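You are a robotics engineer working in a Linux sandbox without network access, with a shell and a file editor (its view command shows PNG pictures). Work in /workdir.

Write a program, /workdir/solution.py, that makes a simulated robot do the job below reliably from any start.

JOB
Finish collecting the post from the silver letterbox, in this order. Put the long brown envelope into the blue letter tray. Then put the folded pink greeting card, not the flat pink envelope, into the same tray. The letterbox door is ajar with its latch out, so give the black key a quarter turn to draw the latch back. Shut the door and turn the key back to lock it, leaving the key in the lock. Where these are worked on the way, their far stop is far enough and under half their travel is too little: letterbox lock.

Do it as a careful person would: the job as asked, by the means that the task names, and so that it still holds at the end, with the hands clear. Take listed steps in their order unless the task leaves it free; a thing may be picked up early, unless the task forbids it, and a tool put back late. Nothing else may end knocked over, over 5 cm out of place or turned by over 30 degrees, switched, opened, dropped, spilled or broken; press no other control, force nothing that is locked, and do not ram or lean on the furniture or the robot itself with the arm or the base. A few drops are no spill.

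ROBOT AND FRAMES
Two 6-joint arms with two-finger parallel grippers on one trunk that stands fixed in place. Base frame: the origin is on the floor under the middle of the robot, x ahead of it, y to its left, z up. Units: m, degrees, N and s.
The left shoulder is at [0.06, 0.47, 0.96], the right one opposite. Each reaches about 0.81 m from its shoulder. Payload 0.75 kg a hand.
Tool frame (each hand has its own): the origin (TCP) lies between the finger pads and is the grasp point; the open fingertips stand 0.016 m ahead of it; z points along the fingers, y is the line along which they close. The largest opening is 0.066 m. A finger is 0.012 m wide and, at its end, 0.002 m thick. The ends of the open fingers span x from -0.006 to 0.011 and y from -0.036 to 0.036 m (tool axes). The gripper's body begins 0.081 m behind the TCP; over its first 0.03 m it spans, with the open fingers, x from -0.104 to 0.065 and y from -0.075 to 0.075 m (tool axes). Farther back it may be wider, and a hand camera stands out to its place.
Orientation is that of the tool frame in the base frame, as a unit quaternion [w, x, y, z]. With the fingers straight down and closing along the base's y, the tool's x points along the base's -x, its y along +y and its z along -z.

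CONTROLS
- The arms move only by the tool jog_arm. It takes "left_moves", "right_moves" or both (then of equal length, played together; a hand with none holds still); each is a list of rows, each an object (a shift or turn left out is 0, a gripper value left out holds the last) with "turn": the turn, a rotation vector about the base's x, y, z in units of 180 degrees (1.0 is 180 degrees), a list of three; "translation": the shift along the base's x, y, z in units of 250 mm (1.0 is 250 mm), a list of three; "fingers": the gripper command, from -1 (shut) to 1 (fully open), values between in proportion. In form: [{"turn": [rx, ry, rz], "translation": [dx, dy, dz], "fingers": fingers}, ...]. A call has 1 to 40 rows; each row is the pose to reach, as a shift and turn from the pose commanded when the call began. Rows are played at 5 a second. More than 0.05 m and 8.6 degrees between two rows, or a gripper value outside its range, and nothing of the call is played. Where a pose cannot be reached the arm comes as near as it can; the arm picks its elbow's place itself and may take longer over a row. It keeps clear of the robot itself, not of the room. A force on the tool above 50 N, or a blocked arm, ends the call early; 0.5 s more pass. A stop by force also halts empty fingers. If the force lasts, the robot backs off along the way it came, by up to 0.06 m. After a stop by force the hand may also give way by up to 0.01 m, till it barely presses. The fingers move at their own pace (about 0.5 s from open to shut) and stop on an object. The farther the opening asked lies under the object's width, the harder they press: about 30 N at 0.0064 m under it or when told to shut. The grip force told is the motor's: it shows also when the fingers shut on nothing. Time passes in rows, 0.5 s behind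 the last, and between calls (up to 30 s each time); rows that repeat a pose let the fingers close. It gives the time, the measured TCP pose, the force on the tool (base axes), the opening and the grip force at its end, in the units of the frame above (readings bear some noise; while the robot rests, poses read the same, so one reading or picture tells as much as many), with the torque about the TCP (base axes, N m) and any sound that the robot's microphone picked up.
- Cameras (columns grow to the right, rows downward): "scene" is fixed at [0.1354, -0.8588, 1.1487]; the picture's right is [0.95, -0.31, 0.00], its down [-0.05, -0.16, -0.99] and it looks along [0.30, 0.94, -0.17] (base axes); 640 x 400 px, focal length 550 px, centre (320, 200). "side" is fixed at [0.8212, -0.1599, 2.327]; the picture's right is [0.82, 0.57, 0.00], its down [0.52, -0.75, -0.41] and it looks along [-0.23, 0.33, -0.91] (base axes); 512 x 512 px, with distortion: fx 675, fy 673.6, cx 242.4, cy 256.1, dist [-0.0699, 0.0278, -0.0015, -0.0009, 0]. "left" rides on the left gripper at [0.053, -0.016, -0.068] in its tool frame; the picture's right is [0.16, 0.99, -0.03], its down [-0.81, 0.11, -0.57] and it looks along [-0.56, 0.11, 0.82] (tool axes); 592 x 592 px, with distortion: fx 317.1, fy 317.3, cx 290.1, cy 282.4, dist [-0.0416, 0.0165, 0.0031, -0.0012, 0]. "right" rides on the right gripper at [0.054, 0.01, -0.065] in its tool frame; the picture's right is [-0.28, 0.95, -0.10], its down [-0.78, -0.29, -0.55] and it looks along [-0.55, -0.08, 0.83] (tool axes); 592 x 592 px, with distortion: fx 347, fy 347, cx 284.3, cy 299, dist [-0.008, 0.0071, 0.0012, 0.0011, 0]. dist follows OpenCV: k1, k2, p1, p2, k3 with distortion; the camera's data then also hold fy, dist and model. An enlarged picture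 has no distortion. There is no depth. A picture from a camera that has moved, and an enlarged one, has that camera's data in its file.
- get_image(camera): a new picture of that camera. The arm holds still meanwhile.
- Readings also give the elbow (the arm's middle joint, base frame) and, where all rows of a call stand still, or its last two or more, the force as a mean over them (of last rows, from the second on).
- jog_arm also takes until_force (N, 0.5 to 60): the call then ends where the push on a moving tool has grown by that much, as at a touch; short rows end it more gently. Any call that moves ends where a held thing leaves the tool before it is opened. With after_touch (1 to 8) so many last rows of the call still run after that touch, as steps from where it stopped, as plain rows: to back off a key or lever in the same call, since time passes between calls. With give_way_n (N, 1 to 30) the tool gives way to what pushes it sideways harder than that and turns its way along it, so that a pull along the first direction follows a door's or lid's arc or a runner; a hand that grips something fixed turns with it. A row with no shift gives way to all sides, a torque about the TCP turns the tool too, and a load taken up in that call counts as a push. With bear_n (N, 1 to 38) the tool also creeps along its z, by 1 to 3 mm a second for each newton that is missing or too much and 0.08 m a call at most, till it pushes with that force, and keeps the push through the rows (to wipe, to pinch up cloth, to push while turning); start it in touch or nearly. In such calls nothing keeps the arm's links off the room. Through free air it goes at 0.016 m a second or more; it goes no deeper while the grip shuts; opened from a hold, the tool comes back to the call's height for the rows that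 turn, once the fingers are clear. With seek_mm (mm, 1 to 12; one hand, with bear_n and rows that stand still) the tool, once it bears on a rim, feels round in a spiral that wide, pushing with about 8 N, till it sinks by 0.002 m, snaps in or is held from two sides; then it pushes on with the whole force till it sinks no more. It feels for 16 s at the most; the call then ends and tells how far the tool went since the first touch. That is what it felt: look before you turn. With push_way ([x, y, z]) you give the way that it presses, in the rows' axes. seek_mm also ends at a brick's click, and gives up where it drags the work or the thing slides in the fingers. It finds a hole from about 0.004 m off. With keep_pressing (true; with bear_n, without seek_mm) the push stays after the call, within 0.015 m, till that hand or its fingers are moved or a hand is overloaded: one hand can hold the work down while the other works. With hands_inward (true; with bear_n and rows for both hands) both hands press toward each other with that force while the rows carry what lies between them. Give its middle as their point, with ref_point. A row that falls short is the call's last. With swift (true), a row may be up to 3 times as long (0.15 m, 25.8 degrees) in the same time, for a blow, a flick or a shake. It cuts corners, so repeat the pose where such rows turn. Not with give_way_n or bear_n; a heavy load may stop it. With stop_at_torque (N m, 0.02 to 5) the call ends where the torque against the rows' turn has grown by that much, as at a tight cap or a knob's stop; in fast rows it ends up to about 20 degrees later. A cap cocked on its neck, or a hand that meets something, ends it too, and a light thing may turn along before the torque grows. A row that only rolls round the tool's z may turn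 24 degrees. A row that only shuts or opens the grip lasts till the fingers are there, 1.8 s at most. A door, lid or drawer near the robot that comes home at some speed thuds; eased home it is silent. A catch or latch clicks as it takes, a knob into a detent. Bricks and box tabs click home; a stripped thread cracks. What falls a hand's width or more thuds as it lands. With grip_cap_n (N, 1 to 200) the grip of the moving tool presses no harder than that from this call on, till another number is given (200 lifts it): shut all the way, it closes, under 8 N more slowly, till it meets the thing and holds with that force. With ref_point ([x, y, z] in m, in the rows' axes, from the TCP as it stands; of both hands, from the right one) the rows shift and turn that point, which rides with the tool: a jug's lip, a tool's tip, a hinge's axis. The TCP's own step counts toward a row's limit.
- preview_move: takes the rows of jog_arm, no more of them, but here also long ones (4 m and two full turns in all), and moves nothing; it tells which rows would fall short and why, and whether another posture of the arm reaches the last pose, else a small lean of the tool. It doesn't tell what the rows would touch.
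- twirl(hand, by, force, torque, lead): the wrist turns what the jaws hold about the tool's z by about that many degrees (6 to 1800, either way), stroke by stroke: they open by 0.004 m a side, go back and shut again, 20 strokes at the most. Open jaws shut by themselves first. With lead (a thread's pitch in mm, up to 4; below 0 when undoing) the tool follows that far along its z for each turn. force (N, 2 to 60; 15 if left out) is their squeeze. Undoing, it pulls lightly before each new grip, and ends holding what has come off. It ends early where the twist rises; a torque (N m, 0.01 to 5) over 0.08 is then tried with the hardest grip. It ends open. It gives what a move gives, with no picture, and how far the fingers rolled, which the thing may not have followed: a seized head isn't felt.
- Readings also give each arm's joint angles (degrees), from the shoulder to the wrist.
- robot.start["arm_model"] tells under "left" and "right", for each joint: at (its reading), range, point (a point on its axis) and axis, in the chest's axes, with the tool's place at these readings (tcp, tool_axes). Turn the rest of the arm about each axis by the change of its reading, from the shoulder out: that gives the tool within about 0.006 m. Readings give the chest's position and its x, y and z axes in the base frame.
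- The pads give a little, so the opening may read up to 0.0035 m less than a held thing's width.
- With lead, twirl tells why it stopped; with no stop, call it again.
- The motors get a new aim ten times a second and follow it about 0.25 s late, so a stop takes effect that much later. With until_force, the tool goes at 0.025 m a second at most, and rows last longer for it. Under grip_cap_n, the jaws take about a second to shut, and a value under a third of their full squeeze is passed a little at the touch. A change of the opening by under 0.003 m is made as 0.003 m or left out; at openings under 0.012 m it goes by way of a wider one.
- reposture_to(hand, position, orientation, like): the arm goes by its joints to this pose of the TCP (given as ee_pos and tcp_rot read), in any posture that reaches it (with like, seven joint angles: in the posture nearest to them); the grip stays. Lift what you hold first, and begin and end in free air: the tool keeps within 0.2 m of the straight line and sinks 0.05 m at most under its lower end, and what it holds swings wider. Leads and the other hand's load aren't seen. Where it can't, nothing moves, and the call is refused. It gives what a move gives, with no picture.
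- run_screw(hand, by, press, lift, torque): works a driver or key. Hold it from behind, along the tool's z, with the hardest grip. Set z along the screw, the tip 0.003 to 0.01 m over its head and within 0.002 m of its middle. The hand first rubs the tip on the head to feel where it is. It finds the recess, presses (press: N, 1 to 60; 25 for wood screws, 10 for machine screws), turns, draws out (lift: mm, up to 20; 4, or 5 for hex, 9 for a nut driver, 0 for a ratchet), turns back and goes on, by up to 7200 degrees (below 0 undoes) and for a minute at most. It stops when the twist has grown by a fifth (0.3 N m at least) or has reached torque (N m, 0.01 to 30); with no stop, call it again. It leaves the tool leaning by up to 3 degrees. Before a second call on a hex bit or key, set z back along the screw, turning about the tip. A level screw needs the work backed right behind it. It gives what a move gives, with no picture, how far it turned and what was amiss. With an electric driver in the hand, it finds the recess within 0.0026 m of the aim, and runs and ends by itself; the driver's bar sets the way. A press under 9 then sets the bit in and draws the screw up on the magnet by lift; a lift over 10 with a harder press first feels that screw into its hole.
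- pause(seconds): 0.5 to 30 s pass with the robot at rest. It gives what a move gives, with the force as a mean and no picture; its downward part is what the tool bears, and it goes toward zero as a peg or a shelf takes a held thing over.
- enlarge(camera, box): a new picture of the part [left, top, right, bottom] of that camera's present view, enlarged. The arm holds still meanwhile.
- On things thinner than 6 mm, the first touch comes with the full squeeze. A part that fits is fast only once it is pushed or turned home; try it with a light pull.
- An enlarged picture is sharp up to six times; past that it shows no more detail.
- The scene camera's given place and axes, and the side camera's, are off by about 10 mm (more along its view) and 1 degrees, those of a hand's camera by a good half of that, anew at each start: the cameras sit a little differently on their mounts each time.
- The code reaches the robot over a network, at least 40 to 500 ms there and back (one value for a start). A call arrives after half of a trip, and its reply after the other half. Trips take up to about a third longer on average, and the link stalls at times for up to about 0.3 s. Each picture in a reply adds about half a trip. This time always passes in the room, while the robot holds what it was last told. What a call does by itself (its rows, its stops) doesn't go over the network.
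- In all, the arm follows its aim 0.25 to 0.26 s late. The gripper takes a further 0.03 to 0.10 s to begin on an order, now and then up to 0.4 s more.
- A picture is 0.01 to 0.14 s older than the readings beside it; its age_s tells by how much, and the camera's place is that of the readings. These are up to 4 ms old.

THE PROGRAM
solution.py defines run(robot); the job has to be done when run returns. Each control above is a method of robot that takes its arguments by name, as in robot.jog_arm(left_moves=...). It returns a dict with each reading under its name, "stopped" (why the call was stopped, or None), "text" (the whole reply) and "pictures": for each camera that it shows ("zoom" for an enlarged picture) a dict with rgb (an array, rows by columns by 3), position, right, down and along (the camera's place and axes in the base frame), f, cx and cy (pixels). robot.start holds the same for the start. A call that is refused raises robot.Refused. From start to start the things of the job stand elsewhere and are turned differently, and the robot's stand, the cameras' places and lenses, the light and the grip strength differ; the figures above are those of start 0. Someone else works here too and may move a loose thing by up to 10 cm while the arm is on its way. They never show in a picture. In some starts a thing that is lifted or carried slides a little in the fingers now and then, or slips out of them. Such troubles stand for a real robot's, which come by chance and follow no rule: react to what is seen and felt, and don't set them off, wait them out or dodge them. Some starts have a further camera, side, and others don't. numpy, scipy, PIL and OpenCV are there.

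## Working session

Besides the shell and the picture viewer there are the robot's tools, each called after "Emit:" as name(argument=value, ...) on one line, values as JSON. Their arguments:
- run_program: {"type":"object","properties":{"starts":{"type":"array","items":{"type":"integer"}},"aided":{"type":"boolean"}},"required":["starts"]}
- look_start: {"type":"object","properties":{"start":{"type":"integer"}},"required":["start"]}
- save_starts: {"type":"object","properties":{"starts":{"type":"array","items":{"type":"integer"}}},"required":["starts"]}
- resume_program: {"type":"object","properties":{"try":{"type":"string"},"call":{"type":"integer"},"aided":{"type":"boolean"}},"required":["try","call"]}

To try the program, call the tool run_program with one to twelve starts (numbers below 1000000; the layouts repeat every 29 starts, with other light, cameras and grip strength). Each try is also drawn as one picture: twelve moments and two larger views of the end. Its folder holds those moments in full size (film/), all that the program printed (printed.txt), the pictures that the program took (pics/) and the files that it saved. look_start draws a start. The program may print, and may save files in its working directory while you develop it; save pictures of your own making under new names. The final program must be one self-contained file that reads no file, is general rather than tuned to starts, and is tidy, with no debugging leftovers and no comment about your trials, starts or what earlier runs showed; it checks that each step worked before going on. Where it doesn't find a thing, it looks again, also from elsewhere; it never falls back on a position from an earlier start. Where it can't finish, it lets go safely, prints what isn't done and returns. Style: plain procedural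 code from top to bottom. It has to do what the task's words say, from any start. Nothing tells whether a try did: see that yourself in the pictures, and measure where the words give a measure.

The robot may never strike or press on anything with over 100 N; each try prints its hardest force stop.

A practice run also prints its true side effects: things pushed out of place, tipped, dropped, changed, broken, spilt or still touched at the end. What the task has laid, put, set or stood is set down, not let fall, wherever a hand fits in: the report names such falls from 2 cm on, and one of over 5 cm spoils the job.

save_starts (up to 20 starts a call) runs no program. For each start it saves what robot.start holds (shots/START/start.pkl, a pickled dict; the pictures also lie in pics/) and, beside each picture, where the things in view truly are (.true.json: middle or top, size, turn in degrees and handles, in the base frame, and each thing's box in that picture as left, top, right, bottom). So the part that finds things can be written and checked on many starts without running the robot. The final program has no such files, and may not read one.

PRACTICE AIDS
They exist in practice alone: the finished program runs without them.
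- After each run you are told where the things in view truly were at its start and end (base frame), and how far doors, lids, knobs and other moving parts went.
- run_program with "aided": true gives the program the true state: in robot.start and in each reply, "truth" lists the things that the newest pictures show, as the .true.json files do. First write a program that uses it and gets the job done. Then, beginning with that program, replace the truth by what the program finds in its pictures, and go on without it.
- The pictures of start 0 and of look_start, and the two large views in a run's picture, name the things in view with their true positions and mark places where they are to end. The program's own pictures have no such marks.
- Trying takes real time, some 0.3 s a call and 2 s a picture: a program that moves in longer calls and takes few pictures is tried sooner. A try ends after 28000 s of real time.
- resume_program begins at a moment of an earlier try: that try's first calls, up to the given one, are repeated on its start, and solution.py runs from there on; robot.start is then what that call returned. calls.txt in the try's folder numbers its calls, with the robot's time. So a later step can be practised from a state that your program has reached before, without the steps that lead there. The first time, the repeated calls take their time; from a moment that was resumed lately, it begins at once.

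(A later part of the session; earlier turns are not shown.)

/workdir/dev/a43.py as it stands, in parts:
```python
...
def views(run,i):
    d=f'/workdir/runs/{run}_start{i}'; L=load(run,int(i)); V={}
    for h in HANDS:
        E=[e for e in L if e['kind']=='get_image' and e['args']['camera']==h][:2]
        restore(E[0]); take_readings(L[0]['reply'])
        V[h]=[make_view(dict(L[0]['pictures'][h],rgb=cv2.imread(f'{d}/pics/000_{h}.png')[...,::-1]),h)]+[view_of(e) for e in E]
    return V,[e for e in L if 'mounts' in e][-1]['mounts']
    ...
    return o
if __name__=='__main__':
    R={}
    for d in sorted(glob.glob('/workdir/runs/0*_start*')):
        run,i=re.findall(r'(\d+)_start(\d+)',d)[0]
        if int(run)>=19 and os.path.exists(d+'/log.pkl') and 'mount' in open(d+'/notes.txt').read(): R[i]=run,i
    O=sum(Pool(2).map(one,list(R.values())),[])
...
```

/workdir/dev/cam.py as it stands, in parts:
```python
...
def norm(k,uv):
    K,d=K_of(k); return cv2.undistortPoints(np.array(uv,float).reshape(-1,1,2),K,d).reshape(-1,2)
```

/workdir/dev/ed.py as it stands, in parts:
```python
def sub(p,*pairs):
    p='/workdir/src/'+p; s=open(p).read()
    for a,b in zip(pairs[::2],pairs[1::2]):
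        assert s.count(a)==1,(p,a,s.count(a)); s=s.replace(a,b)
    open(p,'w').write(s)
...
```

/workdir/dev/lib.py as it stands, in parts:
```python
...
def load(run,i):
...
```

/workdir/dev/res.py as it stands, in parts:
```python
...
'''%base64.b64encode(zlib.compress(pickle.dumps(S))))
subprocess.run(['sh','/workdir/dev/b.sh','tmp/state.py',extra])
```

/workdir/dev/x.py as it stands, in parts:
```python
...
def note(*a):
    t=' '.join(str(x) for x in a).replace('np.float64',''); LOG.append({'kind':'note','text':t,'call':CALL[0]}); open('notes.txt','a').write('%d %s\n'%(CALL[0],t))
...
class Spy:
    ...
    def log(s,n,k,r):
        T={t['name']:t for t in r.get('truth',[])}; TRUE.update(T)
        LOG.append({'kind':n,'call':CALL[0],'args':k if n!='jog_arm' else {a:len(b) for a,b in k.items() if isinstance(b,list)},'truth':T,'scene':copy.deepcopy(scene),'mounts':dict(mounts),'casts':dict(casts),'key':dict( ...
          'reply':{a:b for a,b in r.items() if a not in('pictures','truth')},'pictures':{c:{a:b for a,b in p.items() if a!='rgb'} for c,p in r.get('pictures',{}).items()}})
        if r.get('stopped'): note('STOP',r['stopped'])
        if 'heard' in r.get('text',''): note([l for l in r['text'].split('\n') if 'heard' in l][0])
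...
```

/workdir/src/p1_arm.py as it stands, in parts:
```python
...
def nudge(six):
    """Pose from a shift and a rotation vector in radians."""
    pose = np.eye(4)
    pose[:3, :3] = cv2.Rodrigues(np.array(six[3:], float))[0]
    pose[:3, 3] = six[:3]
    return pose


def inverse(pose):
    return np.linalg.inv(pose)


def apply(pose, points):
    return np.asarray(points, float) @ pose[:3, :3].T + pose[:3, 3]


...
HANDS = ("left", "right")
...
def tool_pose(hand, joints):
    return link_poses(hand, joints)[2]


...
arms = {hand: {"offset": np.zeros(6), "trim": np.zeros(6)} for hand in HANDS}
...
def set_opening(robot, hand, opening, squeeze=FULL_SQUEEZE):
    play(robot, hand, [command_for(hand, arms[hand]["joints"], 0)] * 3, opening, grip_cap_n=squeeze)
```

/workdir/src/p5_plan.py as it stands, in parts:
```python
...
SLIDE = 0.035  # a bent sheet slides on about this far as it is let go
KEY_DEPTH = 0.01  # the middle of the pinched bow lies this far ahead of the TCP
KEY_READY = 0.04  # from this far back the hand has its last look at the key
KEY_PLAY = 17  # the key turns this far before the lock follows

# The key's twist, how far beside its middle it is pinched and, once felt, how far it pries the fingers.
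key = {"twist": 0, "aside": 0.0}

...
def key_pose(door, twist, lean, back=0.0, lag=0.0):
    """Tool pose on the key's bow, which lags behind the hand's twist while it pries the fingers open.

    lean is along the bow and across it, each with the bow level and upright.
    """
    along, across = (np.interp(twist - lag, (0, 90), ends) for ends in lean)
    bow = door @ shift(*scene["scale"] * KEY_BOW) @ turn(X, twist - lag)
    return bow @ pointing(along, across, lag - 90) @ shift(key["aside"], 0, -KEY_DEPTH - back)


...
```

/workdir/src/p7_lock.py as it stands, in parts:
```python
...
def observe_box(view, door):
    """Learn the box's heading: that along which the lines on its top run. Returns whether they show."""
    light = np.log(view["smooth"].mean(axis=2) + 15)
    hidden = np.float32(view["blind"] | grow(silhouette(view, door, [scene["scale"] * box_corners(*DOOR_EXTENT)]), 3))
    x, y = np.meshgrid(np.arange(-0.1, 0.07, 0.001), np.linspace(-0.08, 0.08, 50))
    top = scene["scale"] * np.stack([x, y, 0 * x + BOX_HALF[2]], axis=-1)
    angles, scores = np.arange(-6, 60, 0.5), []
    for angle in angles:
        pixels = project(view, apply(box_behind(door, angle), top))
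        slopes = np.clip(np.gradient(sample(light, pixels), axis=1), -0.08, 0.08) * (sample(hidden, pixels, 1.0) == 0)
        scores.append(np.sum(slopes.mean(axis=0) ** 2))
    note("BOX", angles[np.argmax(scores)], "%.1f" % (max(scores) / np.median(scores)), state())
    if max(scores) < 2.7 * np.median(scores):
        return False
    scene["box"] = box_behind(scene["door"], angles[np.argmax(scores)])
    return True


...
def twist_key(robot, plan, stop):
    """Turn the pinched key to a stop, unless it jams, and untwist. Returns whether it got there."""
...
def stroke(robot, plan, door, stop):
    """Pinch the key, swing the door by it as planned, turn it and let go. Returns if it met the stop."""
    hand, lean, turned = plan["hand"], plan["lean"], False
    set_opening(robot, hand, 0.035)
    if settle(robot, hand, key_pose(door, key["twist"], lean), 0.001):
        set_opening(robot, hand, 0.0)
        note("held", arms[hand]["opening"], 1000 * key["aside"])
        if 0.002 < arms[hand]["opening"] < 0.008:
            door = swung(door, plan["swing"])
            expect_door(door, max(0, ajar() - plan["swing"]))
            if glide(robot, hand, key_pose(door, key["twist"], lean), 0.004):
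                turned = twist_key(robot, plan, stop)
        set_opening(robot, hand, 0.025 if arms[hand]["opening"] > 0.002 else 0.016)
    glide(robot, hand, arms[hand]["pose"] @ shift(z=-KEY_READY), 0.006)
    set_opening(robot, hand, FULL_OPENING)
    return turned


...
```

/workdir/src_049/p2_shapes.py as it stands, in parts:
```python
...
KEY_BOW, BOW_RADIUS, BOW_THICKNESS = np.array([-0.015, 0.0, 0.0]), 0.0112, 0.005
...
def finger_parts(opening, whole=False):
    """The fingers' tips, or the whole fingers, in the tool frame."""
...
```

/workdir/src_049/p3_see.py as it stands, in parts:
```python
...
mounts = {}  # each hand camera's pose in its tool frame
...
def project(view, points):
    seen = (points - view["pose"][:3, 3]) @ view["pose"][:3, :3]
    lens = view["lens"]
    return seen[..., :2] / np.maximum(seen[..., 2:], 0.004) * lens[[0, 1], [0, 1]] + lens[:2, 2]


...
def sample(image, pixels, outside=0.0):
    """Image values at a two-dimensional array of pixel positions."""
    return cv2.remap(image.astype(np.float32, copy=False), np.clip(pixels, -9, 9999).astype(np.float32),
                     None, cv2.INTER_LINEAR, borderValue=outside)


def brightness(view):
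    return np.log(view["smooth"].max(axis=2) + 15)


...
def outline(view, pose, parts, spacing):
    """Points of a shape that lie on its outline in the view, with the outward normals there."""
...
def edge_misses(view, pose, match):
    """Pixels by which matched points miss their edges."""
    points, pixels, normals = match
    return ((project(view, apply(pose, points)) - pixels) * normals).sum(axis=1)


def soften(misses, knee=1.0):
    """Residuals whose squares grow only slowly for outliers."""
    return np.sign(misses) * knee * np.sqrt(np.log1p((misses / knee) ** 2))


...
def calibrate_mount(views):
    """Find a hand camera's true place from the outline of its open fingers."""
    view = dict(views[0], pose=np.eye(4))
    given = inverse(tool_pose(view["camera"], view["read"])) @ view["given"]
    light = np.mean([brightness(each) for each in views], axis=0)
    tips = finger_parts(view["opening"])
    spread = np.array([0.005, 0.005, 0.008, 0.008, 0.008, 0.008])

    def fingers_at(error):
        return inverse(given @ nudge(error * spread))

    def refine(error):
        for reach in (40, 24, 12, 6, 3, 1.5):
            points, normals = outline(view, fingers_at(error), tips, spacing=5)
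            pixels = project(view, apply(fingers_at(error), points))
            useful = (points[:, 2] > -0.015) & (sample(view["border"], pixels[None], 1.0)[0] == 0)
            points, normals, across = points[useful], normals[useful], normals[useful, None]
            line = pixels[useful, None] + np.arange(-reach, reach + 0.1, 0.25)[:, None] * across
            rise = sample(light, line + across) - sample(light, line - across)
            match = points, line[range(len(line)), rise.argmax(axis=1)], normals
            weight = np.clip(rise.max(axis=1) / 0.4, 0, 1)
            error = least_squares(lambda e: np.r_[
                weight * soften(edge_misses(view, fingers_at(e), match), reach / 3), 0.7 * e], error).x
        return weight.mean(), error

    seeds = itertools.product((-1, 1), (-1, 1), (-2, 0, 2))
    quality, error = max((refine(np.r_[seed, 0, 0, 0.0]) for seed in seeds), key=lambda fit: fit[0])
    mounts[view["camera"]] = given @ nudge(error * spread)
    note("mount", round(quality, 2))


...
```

View /workdir/tmp/m.png

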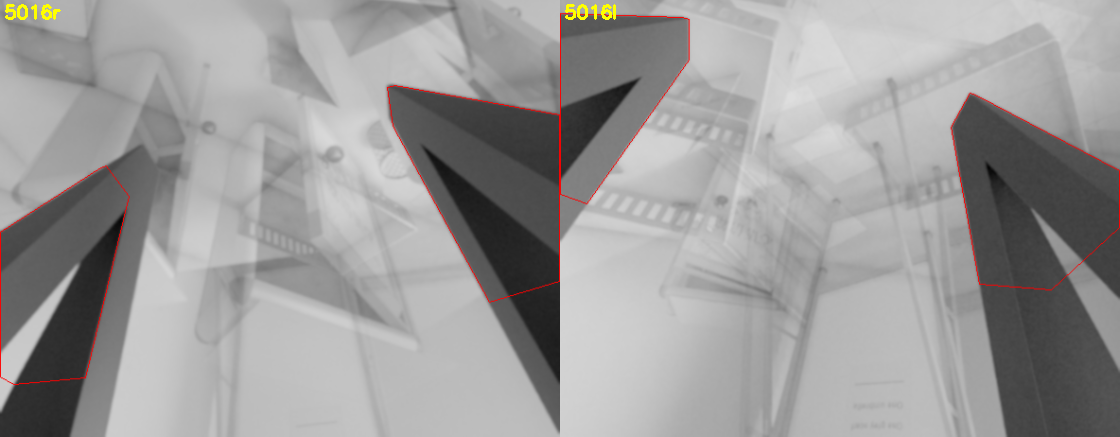

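```bash
cd /workdir && cat > dev/a49.py <<'E'
# mount calibration: compare evidence images
from a43 import *
def fits(views,light,sat):
    view = dict(views[0], pose=np.eye(4))
    given = inverse(tool_pose(view["camera"], view["read"])) @ view["given"]
    tips = finger_parts(view["opening"])
    spread = np.array([0.005, 0.005, 0.008, 0.008, 0.008, 0.008])
    def fingers_at(error): return inverse(given @ nudge(error * spread))
    def refine(error):
        for reach in (40, 24, 12, 6, 3, 1.5):
            points, normals = outline(view, fingers_at(error), tips, spacing=5)
            pixels = project(view, apply(fingers_at(error), points))
            useful = (points[:, 2] > -0.015) & (sample(view["border"], pixels[None], 1.0)[0] == 0)
            points, normals, across = points[useful], normals[useful], normals[useful, None]
            line = pixels[useful, None] + np.arange(-reach, reach + 0.1, 0.25)[:, None] * across
            rise = sample(light, line + across) - sample(light, line - across)
            match = points, line[range(len(line)), rise.argmax(axis=1)], normals
            weight = np.clip(rise.max(axis=1) / sat, 0, 1)
            error = least_squares(lambda e: np.r_[weight * soften(edge_misses(view, fingers_at(e), match), reach / 3), 0.7 * e], error).x
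        return rise.max(axis=1)/sat, error*spread*1000, points[:,2]
    return [refine(np.r_[s,0,0,0.0]) for s in itertools.product((-1, 1), (-1, 1), (-2, 0, 2))]
def two(a):
    V,old=views(*a); o=[]
    for h in HANDS:
        B=np.array([v['smooth'].max(axis=2) for v in V[h]]); m=B.mean(axis=0); x=B.max(axis=0)
        o.append((a[1]+h[0],{'log':fits(V[h],np.log(B+15).mean(axis=0),0.4),'lin':fits(V[h],m/np.percentile(m,70),0.25)}))
    return o
if __name__=='__main__':
    R={}
    for d in sorted(glob.glob('/workdir/runs/0*_start*')):
        run,i=re.findall(r'(\d+)_start(\d+)',d)[0]
        if int(run)>=19 and os.path.exists(d+'/log.pkl') and 'mount' in open(d+'/notes.txt').read(): R[i]=run,i
    O=sum(Pool(2).map(two,list(R.values())),[]); pickle.dump(O,open('tmp/mountfits.pkl','wb')); print(len(O))
E
nproc; time OMP_NUM_THREADS=1 python3 dev/a49.py
```

```text
2
138
real	1m8.006s
user	2m11.163s
sys	0m0.839s
```

```bash
cd /workdir && cat > dev/a50.py <<'E'
import pickle,numpy as np
O=pickle.load(open('/workdir/tmp/mountfits.pkl','rb'))
np.set_printoptions(precision=1,suppress=True)
for kind in ('log','lin'):
  for sat in (1,0.5,0.25):
    M=[];N=[];B=[]
    for n,F in O:
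        f=F[kind]; q=np.array([np.clip(r/sat,0,1).mean() for r,e,z in f]); b=q.argmax()
        same=np.array([np.linalg.norm(e[:3]-f[b][1][:3])<1.5 for r,e,z in f])
        M.append(q[b]-q[~same].max() if (~same).any() else 1); N.append(same.sum()); B.append(q[b])
    o=np.argsort(M)[:7]
    print(kind,sat,'bestq min %.2f'%min(B),'N',sorted(N)[:8],' '.join('%s:%.3f/%d'%(O[i][0],M[i],N[i]) for i in o))
for n,F in O:
    if n=='5016r':
        for k in F:
            for r,e,z in F[k]: print(k,[round(np.clip(r/s,0,1).mean(),2) for s in (1,.5,.25)],e)
E
python3 dev/a50.py | sed 's/np.float32//g; s/np.int64//g'
```

```text
log 1 bestq min 0.90 N [(1), (1), (2), (3), (4), (4), (5), (5)] 206r:0.030/7 5016r:0.037/1 136l:0.057/10 318l:0.060/8 299r:0.062/8 296l:0.063/3 122l:0.065/2
log 0.5 bestq min 0.94 N [(1), (2), (3), (4), (4), (5), (5), (5)] 5016r:0.007/6 299r:0.069/8 318l:0.070/8 136l:0.070/10 312r:0.073/8 305r:0.076/9 122l:0.077/2
log 0.25 bestq min 0.97 N [(1), (2), (3), (4), (4), (5), (5), (5)] 5016r:0.029/6 292r:0.057/9 5011r:0.058/9 299r:0.059/8 318l:0.061/8 1013r:0.063/9 136l:0.065/10
lin 1 bestq min 0.88 N [(3), (4), (4), (5), (6), (6), (6), (6)] 206r:0.031/7 136l:0.052/9 299r:0.052/8 5016r:0.055/6 1020r:0.072/9 291r:0.091/10 314r:0.103/6
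lin 0.5 bestq min 0.96 N [(3), (4), (4), (5), (6), (6), (6), (6)] 5016r:0.028/6 291r:0.042/10 299r:0.066/8 1020r:0.070/9 136l:0.072/9 206r:0.080/7 304l:0.086/8
lin 0.25 bestq min 0.99 N [(3), (4), (4), (5), (6), (6), (6), (6)] 5016r:0.053/6 291r:0.057/10 299r:0.063/8 1020r:0.066/9 136l:0.070/9 304l:0.073/8 5008r:0.074/8
log [(0.88), (0.94), (0.97)] [-5.5  2.6 -0.  -5.5 -1.4 -4.8]
log [(0.88), (0.94), (0.97)] [-5.6  2.6 -0.  -5.1 -0.7 -5. ]
log [(0.88), (0.94), (0.97)] [-5.5  2.6 -0.  -5.1 -0.9 -4.8]
log [(0.88), (0.94), (0.97)] [-5.5  2.6 -0.  -5.2 -1.  -4.9]
log [(0.88), (0.94), (0.97)] [-5.6  2.7 -0.  -4.4 -0.5 -5. ]
log [(0.88), (0.94), (0.97)] [-5.5  2.6 -0.1 -5.1 -1.3 -4.9]
log [(0.46), (0.5), (0.55)] [ 2.2 -1.7 -0.1 -0.3  1.   0.6]
log [(0.4), (0.48), (0.54)] [-3.7  3.4 -5.2 -1.4 -0.6  0.2]
log [(0.61), (0.64), (0.67)] [ 1.8 -2.7 29.  -2.6 -4.4 -7.9]
log [(0.75), (0.84), (0.87)] [-4.9 -1.6 18.6  0.8 -2.   7.6]
log [(0.92), (0.94), (0.94)] [  1.   -1.6  13.9 -13.7 -37.1  31.2]
log [(0.59), (0.62), (0.64)] [ 1.3 -2.2 27.2 -1.5 -3.6 -9.6]
lin [(0.88), (0.96), (0.99)] [-5.3  2.8 -0.6 -6.1 -3.  -4.5]
lin [(0.88), (0.96), (0.99)] [-5.3  2.8 -0.6 -6.5 -2.8 -4.4]
lin [(0.88), (0.96), (0.99)] [-5.2  2.8 -0.6 -6.2 -3.2 -4.5]
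lin [(0.88), (0.96), (0.99)] [-5.3  2.7 -0.6 -7.1 -2.7 -4.5]
lin [(0.88), (0.96), (0.99)] [-5.3  2.8 -0.6 -5.9 -2.9 -4.5]
lin [(0.88), (0.96), (0.99)] [-5.3  2.8 -0.6 -6.4 -2.6 -4.4]
lin [(0.37), (0.48), (0.58)] [-4.1  3.6 -4.6 -1.4 -0.3  1.4]
lin [(0.37), (0.48), (0.57)] [-4.1  3.6 -4.6 -2.3  0.   1.9]
lin [(0.6), (0.64), (0.66)] [ 1.9 -2.7 28.8 -5.4 -3.3 -4.9]
lin [(0.37), (0.48), (0.58)] [-4.1  3.6 -4.6 -1.8  0.1  1.7]
lin [(0.83), (0.93), (0.94)] [  1.1  -1.4  13.3 -14.9 -37.6  31.7]
lin [(0.57), (0.61), (0.63)] [ 1.  -2.2 26.7 -5.4  1.8 -8.3]
```

```bash
cd /workdir && cat > dev/a50.py <<'E'
import pickle,numpy as np
O=pickle.load(open('/workdir/tmp/mountfits.pkl','rb'))
np.set_printoptions(precision=1,suppress=True)
sp=np.array([5,5,8,8,8,8.])
for kind in ('log','lin'):
  for sat,pen in ((1,.004),(0.25,.002),(0.25,.004),(0.25,.008)):
    M=[];N=[];B=[];E=[]
    for n,F in O:
        f=F[kind]; q=np.array([np.clip(r/sat,0,1).mean()-pen*np.sum((e/sp)**2) for r,e,z in f]); b=q.argmax()
        same=np.array([np.linalg.norm(e[:3]-f[b][1][:3])<1.5 for r,e,z in f])
        M.append(q[b]-q[~same].max() if (~same).any() else 1); N.append(int(same.sum())); B.append(q[b]); E.append(f[b][1])
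    o=np.argsort(M)[:7]
    print(kind,sat,pen,'bestq min %.2f'%min(B),'N',sorted(N)[:8],' '.join('%s:%.3f/%d'%(O[i][0],M[i],N[i]) for i in o))
  print(np.mean(E,axis=0),np.std(E,axis=0),np.abs(E).max(axis=0)); print([(O[i][0],E[i]) for i in np.argsort(N)[:3]])
E
python3 dev/a50.py
```

```text
log 1 0.004 bestq min 0.87 N [1, 2, 3, 4, 4, 5, 5, 5] 206r:0.025/7 136l:0.054/10 299r:0.064/8 314r:0.079/7 318l:0.085/8 290r:0.104/9 313l:0.112/5
log 0.25 0.002 bestq min 0.97 N [1, 2, 3, 4, 4, 5, 5, 5] 136l:0.064/10 299r:0.071/8 318l:0.073/8 314r:0.074/7 313l:0.074/5 206r:0.076/7 290r:0.083/9
log 0.25 0.004 bestq min 0.96 N [1, 2, 3, 4, 4, 5, 5, 5] 136l:0.063/10 314r:0.071/7 313l:0.071/5 299r:0.071/8 206r:0.073/7 318l:0.086/8 290r:0.089/9
log 0.25 0.008 bestq min 0.92 N [1, 2, 3, 4, 4, 5, 5, 5] 136l:0.060/10 313l:0.065/5 314r:0.066/7 206r:0.069/7 299r:0.073/8 5012r:0.095/10 290r:0.100/9
[-0.5  1.1  1.2 -0.9  1.1 -1.2] [3.5 3.4 6.9 5.2 5.  6.2] [ 9.5 10.1 20.3 20.6 14.9 17.7]
[('5016l', array([ 6.1,  6.7, 12.3, -3.8, -0.6,  5.8])), ('122l', array([-1.5,  8.1,  7.3, -2.7,  4.9,  5.6])), ('296l', array([ 3.2, -3.8,  2.1,  5.7,  1.1, -7.7]))]
lin 1 0.004 bestq min 0.87 N [3, 4, 4, 5, 6, 6, 6, 6] 206r:0.027/7 1020r:0.073/9 136l:0.116/9 299r:0.131/8 314r:0.150/6 290r:0.169/9 298l:0.170/6
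lin 0.25 0.002 bestq min 0.98 N [3, 4, 4, 5, 6, 6, 6, 6] 1020r:0.067/9 5012r:0.075/9 206r:0.077/7 313l:0.081/6 5012l:0.082/9 304l:0.082/8 290r:0.089/9
lin 0.25 0.004 bestq min 0.96 N [3, 4, 4, 5, 6, 6, 6, 6] 1020r:0.067/9 5012r:0.073/9 313l:0.074/6 206r:0.075/7 5012l:0.085/9 307r:0.090/9 304l:0.092/8
lin 0.25 0.008 bestq min 0.93 N [3, 4, 4, 5, 6, 6, 6, 6] 313l:0.060/6 1020r:0.068/9 5012r:0.069/9 206r:0.071/7 307r:0.090/9 5012l:0.092/9 290r:0.104/9
[-0.5  1.3  0.7 -1.1  1.  -1.1] [3.5 3.4 6.9 5.2 4.7 6.3] [ 9.5 10.3 19.9 18.7 13.9 17.9]
[('5016l', array([ 6. ,  6.9, 11.9, -4.7,  0.6,  5.9])), ('144l', array([ -6.4,   8.4,  11.4, -12.1,  -1.5,  -4.1])), ('5009r', array([-6.3,  1.7,  8. , -7.4, -8.3, -7. ]))]
```

```bash
cd /workdir && cat > /tmp/e.py <<'E'
import sys; sys.path.insert(0,'/workdir/dev')
from ed import *
sub('src/p3_see.py','''    light = np.mean([brightness(each) for each in views], axis=0)
''','''    light = np.sum([each["smooth"].max(axis=2) for each in views], axis=0)
    light /= np.percentile(light, 70)
''','weight = np.clip(rise.max(axis=1) / 0.4, 0, 1)','weight = np.clip(rise.max(axis=1) / 0.25, 0, 1)',
'return weight.mean(), error','return np.minimum(4 * weight, 1).mean() - 0.004 * error @ error, error',
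'''    seeds = itertools.product((-1, 1), (-1, 1), (-2, 0, 2))
    quality, error = max((refine(np.r_[seed, 0, 0, 0.0]) for seed in seeds), key=lambda fit: fit[0])
    mounts[view["camera"]] = given @ nudge(error * spread)
    note("mount", round(quality, 2))
''','''    seeds = itertools.product((-1.4, 0, 1.4), (-1.4, 0, 1.4), (-2, 0, 2))
    _, error = max((refine(np.r_[seed, 0, 0, 0]) for seed in seeds), key=lambda fit: fit[0])
    mounts[view["camera"]] = given @ nudge(error * spread)
    note("mount", round(_, 2))
''')
sub('src/p5_plan.py','''KEY_DEPTH = 0.01  # the middle of the pinched bow lies this far ahead of the TCP
''','','''# The key's twist, how far beside its middle it is pinched and, once felt, how far it pries the fingers.
key = {"twist": 0, "aside": 0.0}''','''# The key's twist, where its bow is to lie from the TCP and, once felt, how far it pries the fingers.
key = {"twist": 0, "aside": 0.0, "ahead": 0.01}''','-KEY_DEPTH - back','-key["ahead"] - back')
sub('src/p7_lock.py','''                turned = twist_key(robot, plan, stop)
        set_opening(robot, hand, 0.025 if arms[hand]["opening"] > 0.002 else 0.016)
''','''                turned = twist_key(robot, plan, stop)
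        else:  # the fingers met short of the bow, or on the lock's bezel behind it
            key["ahead"] += 0.003 * np.sign(arms[hand]["opening"] - BOW_THICKNESS)
        set_opening(robot, hand, np.interp(arms[hand]["opening"], (0.002, 0.003, 0.012, 0.02), (0.016, 0.025, 0.025, 0.035)))
''')
E
python3 /tmp/e.py; grep -n KEY_DEPTH src/*.py dev/*.py | head; OMP_NUM_THREADS=1 python3 dev/a43.py | cut -c1-200 | head -40; cat src/p6_post.py src/p4_things.py
```

```text
src/p5_plan.py:16:KEY_DEPTH = 0.01  # the middle of the pinched bow lies this far ahead of the TCP
src/p5_plan.py:287:    return bow @ pointing(along, across, lag - 90) @ shift(key["aside"], 0, -KEY_DEPTH - back)
dev/slide.py:4:    pixels = project(view, apply(view["tool"], np.stack([x, y, 0 * x + KEY_DEPTH + 0.014], axis=-1)))
138 t 0.46241842663806415 sd [3.5 3.4 7.  0.3 0.4 0.4] max [ 9.5 10.1 20.3  1.2  2.1  1.8]
206r:0.90 291r:0.91 5016r:0.92 0l:0.93 2l:0.94 316r:0.95 317l:0.95 5018r:0.95 119l:0.96 2045l:0.96 297r:0.96 4003r:0.96
('1r', (np.float32(0.98),), array([-8.1, 10.1,  2.1, -0. , -0.1, -0.3]), np.float64(0.9771467099056824))
('136r', (np.float32(1.0),), array([-3.2, -0.1,  8.1, -0.4, -0.3, -0.2]), np.float64(0.9735743261810562))
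('144r', (np.float32(0.98),), array([-2.5,  1.8, 16. , -0.3, -0.1, -0.5]), np.float64(9.641506598430766))


# ---------------------------------------------------------------- finding things

open_views = {}  # a view from each hand with its fingers wide open


def lookout(hand, inward=0):
    """Posture with the hand high up and looking down, turned that far towards the other arm."""
    waist = turn(Z, -inward if hand == "left" else inward)
    return joints_for(hand, shift(*SHOULDER[hand]) @ waist @ shift(0.25, 0, 0.28) @ pointing(0, 82, 0), 1)


def overlooking(hand, place):
    return np.r_[heading(place - SHOULDER[hand]), lookout(hand)[1:]]


def park(robot, hand):
    if np.abs(arms[hand]["joints"] - lookout(hand)).max() > 5:
        travel(robot, hand, lookout(hand))


def fixed_views(robot):
    return [take_view(robot, camera) for camera in robot.start["pictures"] if camera not in HANDS]


def get_ready(robot):
    """Raise both arms and calibrate their cameras. Returns the views taken on the way."""
    take_readings(robot.start)
    believe(belief["mean"])
    views = []
    for hand in HANDS:
        views.append(make_view(robot.start["pictures"][hand], hand))
        reset_aim(robot, hand)
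        for inward in (50, 0):
            raised = np.r_[arms[hand]["joints"][0], lookout(hand)[1:]]
            follow(robot, hand, [raised, lookout(hand, inward)], opening=FULL_OPENING)
            views.append(take_view(robot, hand))
        calibrate_mount(views[-3:])
        open_views[hand] = views[-1]
    views += fixed_views(robot)
    for camera in robot.start["pictures"]:
        calibrate_colours([view for view in views if view["camera"] == camera])
    return views


def view_of_place(robot, place, aside=0.0):
    """A view down on a place from the nearer hand."""
    hand = min(HANDS, key=lambda hand: np.linalg.norm(place - SHOULDER[hand]))
    facing = shift(*place) @ turn(Z, heading(place - SHOULDER[hand]))
    ring = apply(facing, 0.17 * turn(Z, range(0, 360, 30))[:, :3, 0])
    eye = apply(facing, [-0.1, aside, 1.27 - place[2]])
    park(robot, OTHER[hand])
    travel(robot, hand, viewpoint(open_views[hand], ring, overlooking(hand, place), eye=eye), opening=FULL_OPENING)
    return take_view(robot, hand)


def find(robot, names, views, place=None):
    """Find a thing that has one of several shapes: in the views, near a place, or all around.

    Returns the name of its shape, or None.
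    """
    doubt = max(0.015, np.sqrt(belief["covariance"][1, 1]))
    sweep = list(itertools.product((50, 0, -45, -90, 80), HANDS))
    found, visited = [], []
    for _ in range(16):
        for view, name in itertools.product(views, names):
            place_view(view)
            found += sightings(view, name, scene["desk"] + scene["scale"] * LEVELS.get(name, 0), doubt)
        group = consensus(found)
        note("group", [(each["name"][0], each["view"]["camera"][:2], round(each["score"], 2)) for each in group])
        if len(group) > 1 and group[0]["score"] > 0.82:
            break
        place = group[0]["pose"][:3, 3] if group else place
        visits = 3 if place is None else sum(np.linalg.norm(place - each) < 0.15 for each in visited)
        if visits < (3 if group else 1):
            visited.append(place)
            views = [view_of_place(robot, place, (0, 0.2, -0.2)[visits])]
        elif sweep:
            inward, hand = sweep.pop(0)
            travel(robot, hand, lookout(hand, inward), opening=FULL_OPENING)
            views = [take_view(robot, hand)]
        else:
            break
    for name in names:
        scene.pop(name, None)
    if not group:
        return None
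    name = group[0]["name"]
    suppose(name, group[0]["pose"])
    for each in group:
        alike = track(each["view"], name, shift(*each["pose"][:3, 3]) @ turn(Z, heading(scene[name][:, 0])))
        if alike and alike["score"] > 0.85 * group[0]["score"]:
            learn(alike)
    return name


def place_letterbox():
    """Guess where the letterbox and its door are from the envelope that lies on it."""
    flipped = 180 * (scene["envelope"][0, 0] < 0)
    scene["box"] = scene["envelope"] @ turn(Z, flipped) @ shift(*scene["scale"] * BOX_UNDER_ENVELOPE)
    shut = scene["box"] @ shift(*scene["scale"] * (BOX_HINGE - DOOR_HINGE))
    suppose("door", swung(shut, -AJAR))


def blank_out(view, name):
    """The view with whatever has a thing's colour counted as hiding what is behind it."""
    hidden = grow(colour_mask(view, name, shaded=True), 5)
    return dict(view, screened=view["screened"] | hidden, blind=view["blind"] | hidden)


def observe(view, name):
    """Learn a thing's place from a view, be it where it was expected or not. Returns if it is seen."""
    tracked = track(view, name, scene[name])
    note("track", name, tracked and (round(tracked["agreement"], 2), round(tracked["score"], 2), six(scene[name], tracked["pose"])))
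    if tracked and tracked["agreement"] > 0.6 and learn(tracked):
        return True
    found = sightings(view, name, scene[name][2, 3], 0.015, shaded=True) + [tracked] * bool(tracked)
    best = max(found, key=lambda each: each["score"], default=None)
    note("look", name, best and (round(best["score"], 2), six(scene[name], best["pose"])))
    if best is None or best["score"] < 0.78:
        return False
    suppose(name, best["pose"])
    return learn(best)


def landmarks(name):
    """Points along a thing's edges."""
    edges = [np.linspace(part, np.roll(part, 1, axis=0), 3, endpoint=False) for part in parts_of(name)]
    return apply(scene[name], np.concatenate(edges, axis=1).reshape(-1, 3))


def near(pose, other, distance, degrees):
    move, spin = difference(pose, other)
    return np.linalg.norm(move) < distance and np.linalg.norm(spin) < degrees


# ---------------------------------------------------------------- the post

def shows_at_pads(view, name, tool):
    """Whether a thing's colour shows just ahead of the fingertips of a tool pose."""
    ahead = silhouette(view, tool, [box_corners((-0.03, -0.015, 0.005), (0.02, 0.015, 0.08))])
    note("shows", int(colour_mask(view, name, shaded=True)[ahead].sum()))
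    return colour_mask(view, name, shaded=True)[ahead].sum() > 200


def pick(robot, name, plan):
    """Look at a thing from ever closer, pinch it and lift it. Returns whether it is held."""
    hand, expected, poses = plan["hand"], scene[name], grips_for(name)[0][plan["grip"]]
    park(robot, OTHER[hand])
    overview = viewpoint(open_views[hand], landmarks(name), plan["joints"][0])
    if not (travel(robot, hand, overview, opening=FULL_OPENING)
            and observe(take_view(robot, hand), name) and near(scene[name], expected, 0.03, 15)
            and follow(robot, hand, straight_path(hand, plan["joints"][0], scene[name] @ poses[0])[-1:])):
        return False
    view = take_view(robot, hand)
    if not ((observe(view, name) or shows_at_pads(view, name, scene[name] @ poses[2]))
            and near(scene[name], expected, 0.04, 20)):
        return False
    look, ready, pinching, lifted = scene[name] @ poses
    if glide(robot, hand, ready, opening=0.042) and settle(robot, hand, ready, 0.004):
        settle(robot, hand, pinching, 0.003)
        set_opening(robot, hand, 0.0)
        if name != "envelope":  # the stiff card is squeezed out of a hard pinch
            set_opening(robot, hand, 0.0, GENTLE_SQUEEZE)
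        glide(robot, hand, lifted)
        if arms[hand]["slipped"]:
            return False
        if near(arms[hand]["pose"], lifted, 0.045, 20) and shows_at_pads(take_view(robot, hand), name, arms[hand]["pose"]):
            return True
        glide(robot, hand, shift(z=0.004) @ pinching, 0.008)
        set_opening(robot, hand, 0.03)
    glide(robot, hand, [ready, look])
    return False


def set_down(robot, hand, name, grip, place):
    """Set a held thing down as it stood before, but at that place."""
    poses, sheets, _ = grips_for(name)
    look, ready, pinching, _ = shift(z=0.005) @ place @ poses[grip]
    above = rate_grips(hand, name, place @ poses[[grip]], 0.0)[1][0, 3]
    if travel(robot, hand, above, load_balls(name, sheets[grip]), (name,)):
        settle(robot, hand, shift(z=0.025) @ pinching, 0.004)
        if not arms[hand]["slipped"]:
            glide(robot, hand, pinching, 0.006)
            set_opening(robot, hand, 0.03)
            glide(robot, hand, [ready, look])


def deliver(robot, name, hand, grip):
    """Lay a held thing in the tray, or else set it down for the other hand. Returns whether it was laid."""
    load = load_balls(name, grips_for(name)[1][grip])
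    sure = False
    for _ in range(5):
        plan, expected = plan_laying(hand, name, grip), scene["tray"]
        note("lay", round(plan["cost"], 1))
        relay = plan_relay(hand, name, grip) if plan["cost"] > RELAY_COST + 1 else plan
        if relay["cost"] < min(plan["cost"] - 1, IMPOSSIBLE):
            set_down(robot, hand, name, grip, relay["place"])
            return False
        if plan["cost"] >= IMPOSSIBLE or not travel(robot, hand, plan["joints"][0], load, (name,)):
            break
        view = blank_out(take_view(robot, hand), name)
        if observe(blank_out(view, "envelope"), "tray") or sure:
            if near(scene["tray"], expected, 0.02, 6):
                return lay(robot, hand, scene["tray"] @ inverse(expected) @ plan["poses"], plan["rest"])
        elif travel(robot, hand, viewpoint(view, landmarks("tray"), plan["joints"][0], load, (name,)), load, (name,)):
            observe(blank_out(take_view(robot, hand), name), "tray")
            sure = True
        else:
            break
    if not arms[hand]["slipped"]:
        set_down(robot, hand, name, grip, scene[name])
    return False


def lay(robot, hand, poses, rest):
    """Lower a held thing into the tray, let go and rise again. Returns whether it was let go there."""
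    hover, _, lying = poses
    for way in (poses, lying):
        if glide(robot, hand, way) or arms[hand]["slipped"]:
            break
    lower = shift(*np.outer(rest, np.linspace(0, 1, 8))) @ lying
    part = rate(hand, lower[:, None], obstacles(hand), np.linspace(4, 0, 8))[0].argmin()
    note("sink", part)
    if part and rest.any():
        glide(robot, hand, lower[part], 0.006, opening=0.007)
    set_opening(robot, hand, 0.04)
    clear = arms[hand]["pose"] @ shift(z=-0.04)
    glide(robot, hand, [clear, shift(z=0.08) @ clear, hover])
    return True


def lies_in_tray(robot, name):
    """Whether a thing's colour is seen to lie within the tray."""
    for aside in (0, 0.15):
        view = view_of_place(robot, scene["tray"][:3, 3], aside)
        observe(view, "tray")
        place_view(view)
        tray = grow(silhouette(view, scene["tray"], [np.vstack(parts_of("tray"))]), 8) & ~view["blind"]
        floor = silhouette(view, scene["tray"], parts_of("tray")[-1:])
        labels = cv2.connectedComponents(colour_mask(view, name, shaded=True))[1]
        patch = (labels > 0) & np.isin(labels, labels[floor])
        note("in tray", round(patch[tray].mean(), 2), round((patch & tray).sum() / (patch.sum() + 1), 2))
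        if (patch & tray).sum() > max(0.03 * tray.sum(), 0.7 * patch.sum()):
            return True
    return False


def put_in_tray(robot, names):
    """Bring a thing, in whichever of its shapes it is found, into the tray. Returns whether it is there."""
    name = next(name for name in names if name in scene)
    for _ in range(7):
        plan, place = plan_picking(name), scene[name][:3, 3]
        note("pick", name, plan["hand"], plan["grip"], round(plan["cost"], 1))
        if plan["cost"] < IMPOSSIBLE and pick(robot, name, plan):
            laid = deliver(robot, name, plan["hand"], plan["grip"])
            place = np.r_[arms[plan["hand"]]["pose"][:2, 3], place[2]]
            del scene[name]
            if laid and lies_in_tray(robot, name):
                return True
        name = find(robot, names, [view_of_place(robot, place, -0.1)] + fixed_views(robot), place)
        if name is None or near(shift(*scene[name][:3, 3]), shift(*scene["tray"][:3, 3]), 0.14, 1):
            return lies_in_tray(robot, names[0])
    return False


# ---------------------------------------------------------------- envelope, tray and card

# Middle of the hue, its range to either side, and the least saturation.
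COLOURS = {"envelope": (36, 9, 0.33), "tray": (223, 16, 0.27),
           "card": (342, 17, 0.24), "fallen card": (342, 17, 0.24)}


def parts_of(name):
    return [scene["scale"] * part for part in SHAPES[name]]


def calibrate_colours(views):
    """Find a camera's colour cast from what is bright and nearly grey, leaving out the beige floor."""
    greys = np.vstack([view["smooth"][::4, ::4].reshape(-1, 3) + 1 for view in views])
    greys = greys[greys.sum(axis=1) >= np.median(greys.sum(axis=1))]
    greys /= greys.mean(axis=1, keepdims=True)
    tint = np.ptp(greys, axis=1)
    greys = greys[tint <= max(0.35, np.percentile(tint, 20))]
    warmth = greys[:, 0] - greys[:, 2]
    casts[views[0]["camera"]] = np.median(greys[warmth < np.percentile(warmth, 15) + 0.14], axis=0)


def true_colours(view):
    """Hue, saturation and value, with the cast of light and camera taken out."""
    return np.moveaxis(cv2.cvtColor(np.float32(view["smooth"] / casts[view["camera"]]), cv2.COLOR_RGB2HSV), 2, 0)


def colour_mask(view, name, shaded=False):
    hue, saturation, value = true_colours(view)
    middle, spread, least = COLOURS[name]
    mask = (np.abs(wrap(hue - middle)) < spread) & (saturation > least) & (saturation * value > 5)
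    if name == "envelope" and not shaded:
        mask &= value > 0.8 * np.percentile(value, 75)
    mask = cv2.morphologyEx(np.uint8(mask & ~view["blind"]), cv2.MORPH_OPEN, np.ones((3, 3)))
    return cv2.morphologyEx(mask, cv2.MORPH_CLOSE, np.ones((5, 5)))


def patches(view, mask):
    """The largest patches of a mask, each as its middle and its free edge pixels."""
    contours = cv2.findContours(mask, cv2.RETR_EXTERNAL, cv2.CHAIN_APPROX_NONE)[0]
    found = []
    for contour in sorted(contours, key=cv2.contourArea, reverse=True)[:3]:
        moments = cv2.moments(contour)
        if moments["m00"] < 80:
            break
        rim = contour[:, 0].astype(float)
        along = np.roll(rim, -3, axis=0) - np.roll(rim, 3, axis=0)
        across = (along[:, ::-1] * [-1, 1] / (np.hypot(*along.T)[:, None] + 1e-9))[:, None]
        lines = rim[:, None] + np.arange(-1.5, 2.6, 0.25)[:, None] * across
        contrast = sample(view["smooth"], lines + across) - sample(view["smooth"], lines - across)
        edge = lines[range(len(rim)), np.linalg.norm(contrast, axis=2).argmax(axis=1)]
        edge = edge[sample(view["blind"], lines + across, 1.0).max(axis=1) == 0]
        if len(edge) > 30:
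            found.append((np.array([moments["m10"], moments["m01"]]) / moments["m00"], edge))
    return found


def match_outline(view, name, pose, edge):
    """Pair a hundred or so edge pixels with the nearest points on a thing's outline."""
    points, normals = outline(view, pose, parts_of(name), 2 + len(edge) / 150)
    pixels = edge[::len(edge) // 120 + 1]
    nearest = cdist(pixels, project(view, apply(pose, points))).argmin(axis=1)
    return points[nearest], pixels, normals[nearest]


def outline_support(view, name, pose, edge, tolerance):
    """The share of a thing's outline that is in view, and how well it agrees with the edge there."""
    points, _ = outline(view, pose, parts_of(name), tolerance)
    pixels = project(view, apply(pose, points))
    visible = sample(view["blind"], pixels[None], 1.0)[0] == 0
    near = cdist(pixels[visible], edge[::2]) < tolerance
    return visible.mean(), near.any(axis=1).sum() / (visible.sum() + 1) * np.sqrt(near.any(axis=0).mean())


def fit_shape(view, name, edge, poses, prior, coarse):
    """Fit a thing's shape to edge pixels from several poses and return the best as a sighting."""
    size = np.ptp(edge, axis=0).max()
    fine = 1 + size / 300
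    for knees, keep in ((coarse, 4), ((0.04, 0.03, 0.02, 0.01, 0, 0), 1)):
        for knee in np.maximum(np.array(knees) * size, 0.7 * fine):
            poses = [fit_pose(view, match_outline(view, name, pose, edge), pose, knee, 3 * knee, prior, 2)
                     for pose in poses]
        found = []
        for pose in poses:
            seen, agreement = outline_support(view, name, pose, edge, max(knee / 2, 2 * fine))
            agreement -= 0.01 * np.sum(((pose[:3, 3] - prior[0]) / prior[1]) ** 2)
            found.append({"pose": pose, "agreement": agreement, "score": agreement * seen**0.3})
        found.sort(key=lambda each: -each["score"])
        poses = [each["pose"] for each in found[:keep]]
    return dict(found[0], view=view, name=name, match=match_outline(view, name, poses[0], edge))


def sightings(view, name, height, doubt, shaded=False):
    """Fit a thing's shape to each patch of its colour; it stands at height, give or take doubt."""
    middle_height = np.vstack(parts_of(name))[:, 2].mean()
    yaws = range(0, 180, 45) if name == "envelope" else range(0, 360, 45 if name == "tray" else 30)
    found = []
    for middle, edge in patches(view, colour_mask(view, name, shaded)):
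        eye, ray = view["pose"][:3, 3], rays(view, middle)[0]
        depth = (height + middle_height - eye[2]) / min(ray[2], -1e-3)
        place = eye + ray * np.clip(depth, 0.08, 1.7) - [0, 0, middle_height]
        found.append(fit_shape(view, name, edge, [shift(*place) @ turn(Z, yaw) for yaw in yaws],
                               ([*place[:2], height], [1, 1, doubt]), (0.2, 0.1, 0.06)))
    return found


def track(view, name, pose):
    """The sighting of a thing close to where it is expected, or None."""
    mask = colour_mask(view, name, shaded=True)
    labels = cv2.connectedComponents(mask)[1]
    mask = mask * np.isin(labels, labels[grow(silhouette(view, pose, parts_of(name)), 10)])
    edges = [edge for _, edge in patches(view, mask)]
    if not edges:
        return None
    seeds = [shift(*offset) @ pose for offset in 0.02 * np.vstack([np.zeros(3), np.eye(3), -np.eye(3)])]
    return fit_shape(view, name, np.vstack(edges), seeds, (pose[:3, 3], 0.025), (0.08, 0.06))


def consensus(found):
    """The sightings, best first, that agree on the place which has the most support."""
    def agree(a, b):
        reach = sum(np.linalg.norm(each["pose"][:3, 3] - each["view"]["pose"][:3, 3]) for each in (a, b))
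        return a["name"] == b["name"] and np.linalg.norm(a["pose"][:3, 3] - b["pose"][:3, 3]) < 0.04 + 0.08 * reach

    found = [a for a in found if a["score"] > 0.55
             and min(np.linalg.norm(a["pose"][:3, 3] - SHOULDER[hand]) for hand in HANDS) < 1.0]
    groups = [[b for b in found if agree(a, b)] for a in found]
    group = max(groups, key=lambda group: sum(b["score"] ** 2 for b in group), default=[])
    return sorted(group, key=lambda a: -a["score"] - 0.1 * sum(
        b["score"] * (a["pose"][:3, 0] @ b["pose"][:3, 0] > 0.95) for b in group))Traceback (most recent call last):
  File "/tmp/e.py", line 3, in <module>
    sub('src/p3_see.py','''    light = np.mean([brightness(each) for each in views], axis=0)
    ~~~^^^^^^^^^^^^^^^^^^^^^^^^^^^^^^^^^^^^^^^^^^^^^^^^^^^^^^^^^^^^^^^^^^^^^^^^^^^^^^^^^^^^^
    ''','''    light = np.sum([each["smooth"].max(axis=2) for each in views], axis=0)
    ^^^^^^^^^^^^^^^^^^^^^^^^^^^^^^^^^^^^^^^^^^^^^^^^^^^^^^^^^^^^^^^^^^^^^^^^^^^^^^^^^
    ...<10 lines>...
        note("mount", round(_, 2))
        ^^^^^^^^^^^^^^^^^^^^^^^^^^
    ''')
    ^^^^
  File "/workdir/dev/ed.py", line 2, in sub
    p='/workdir/src/'+p; s=open(p).read()
                           ~~~~^^^
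FileNotFoundError: [Errno 2] No such file or directory: '/workdir/src/src/p3_see.py'
```

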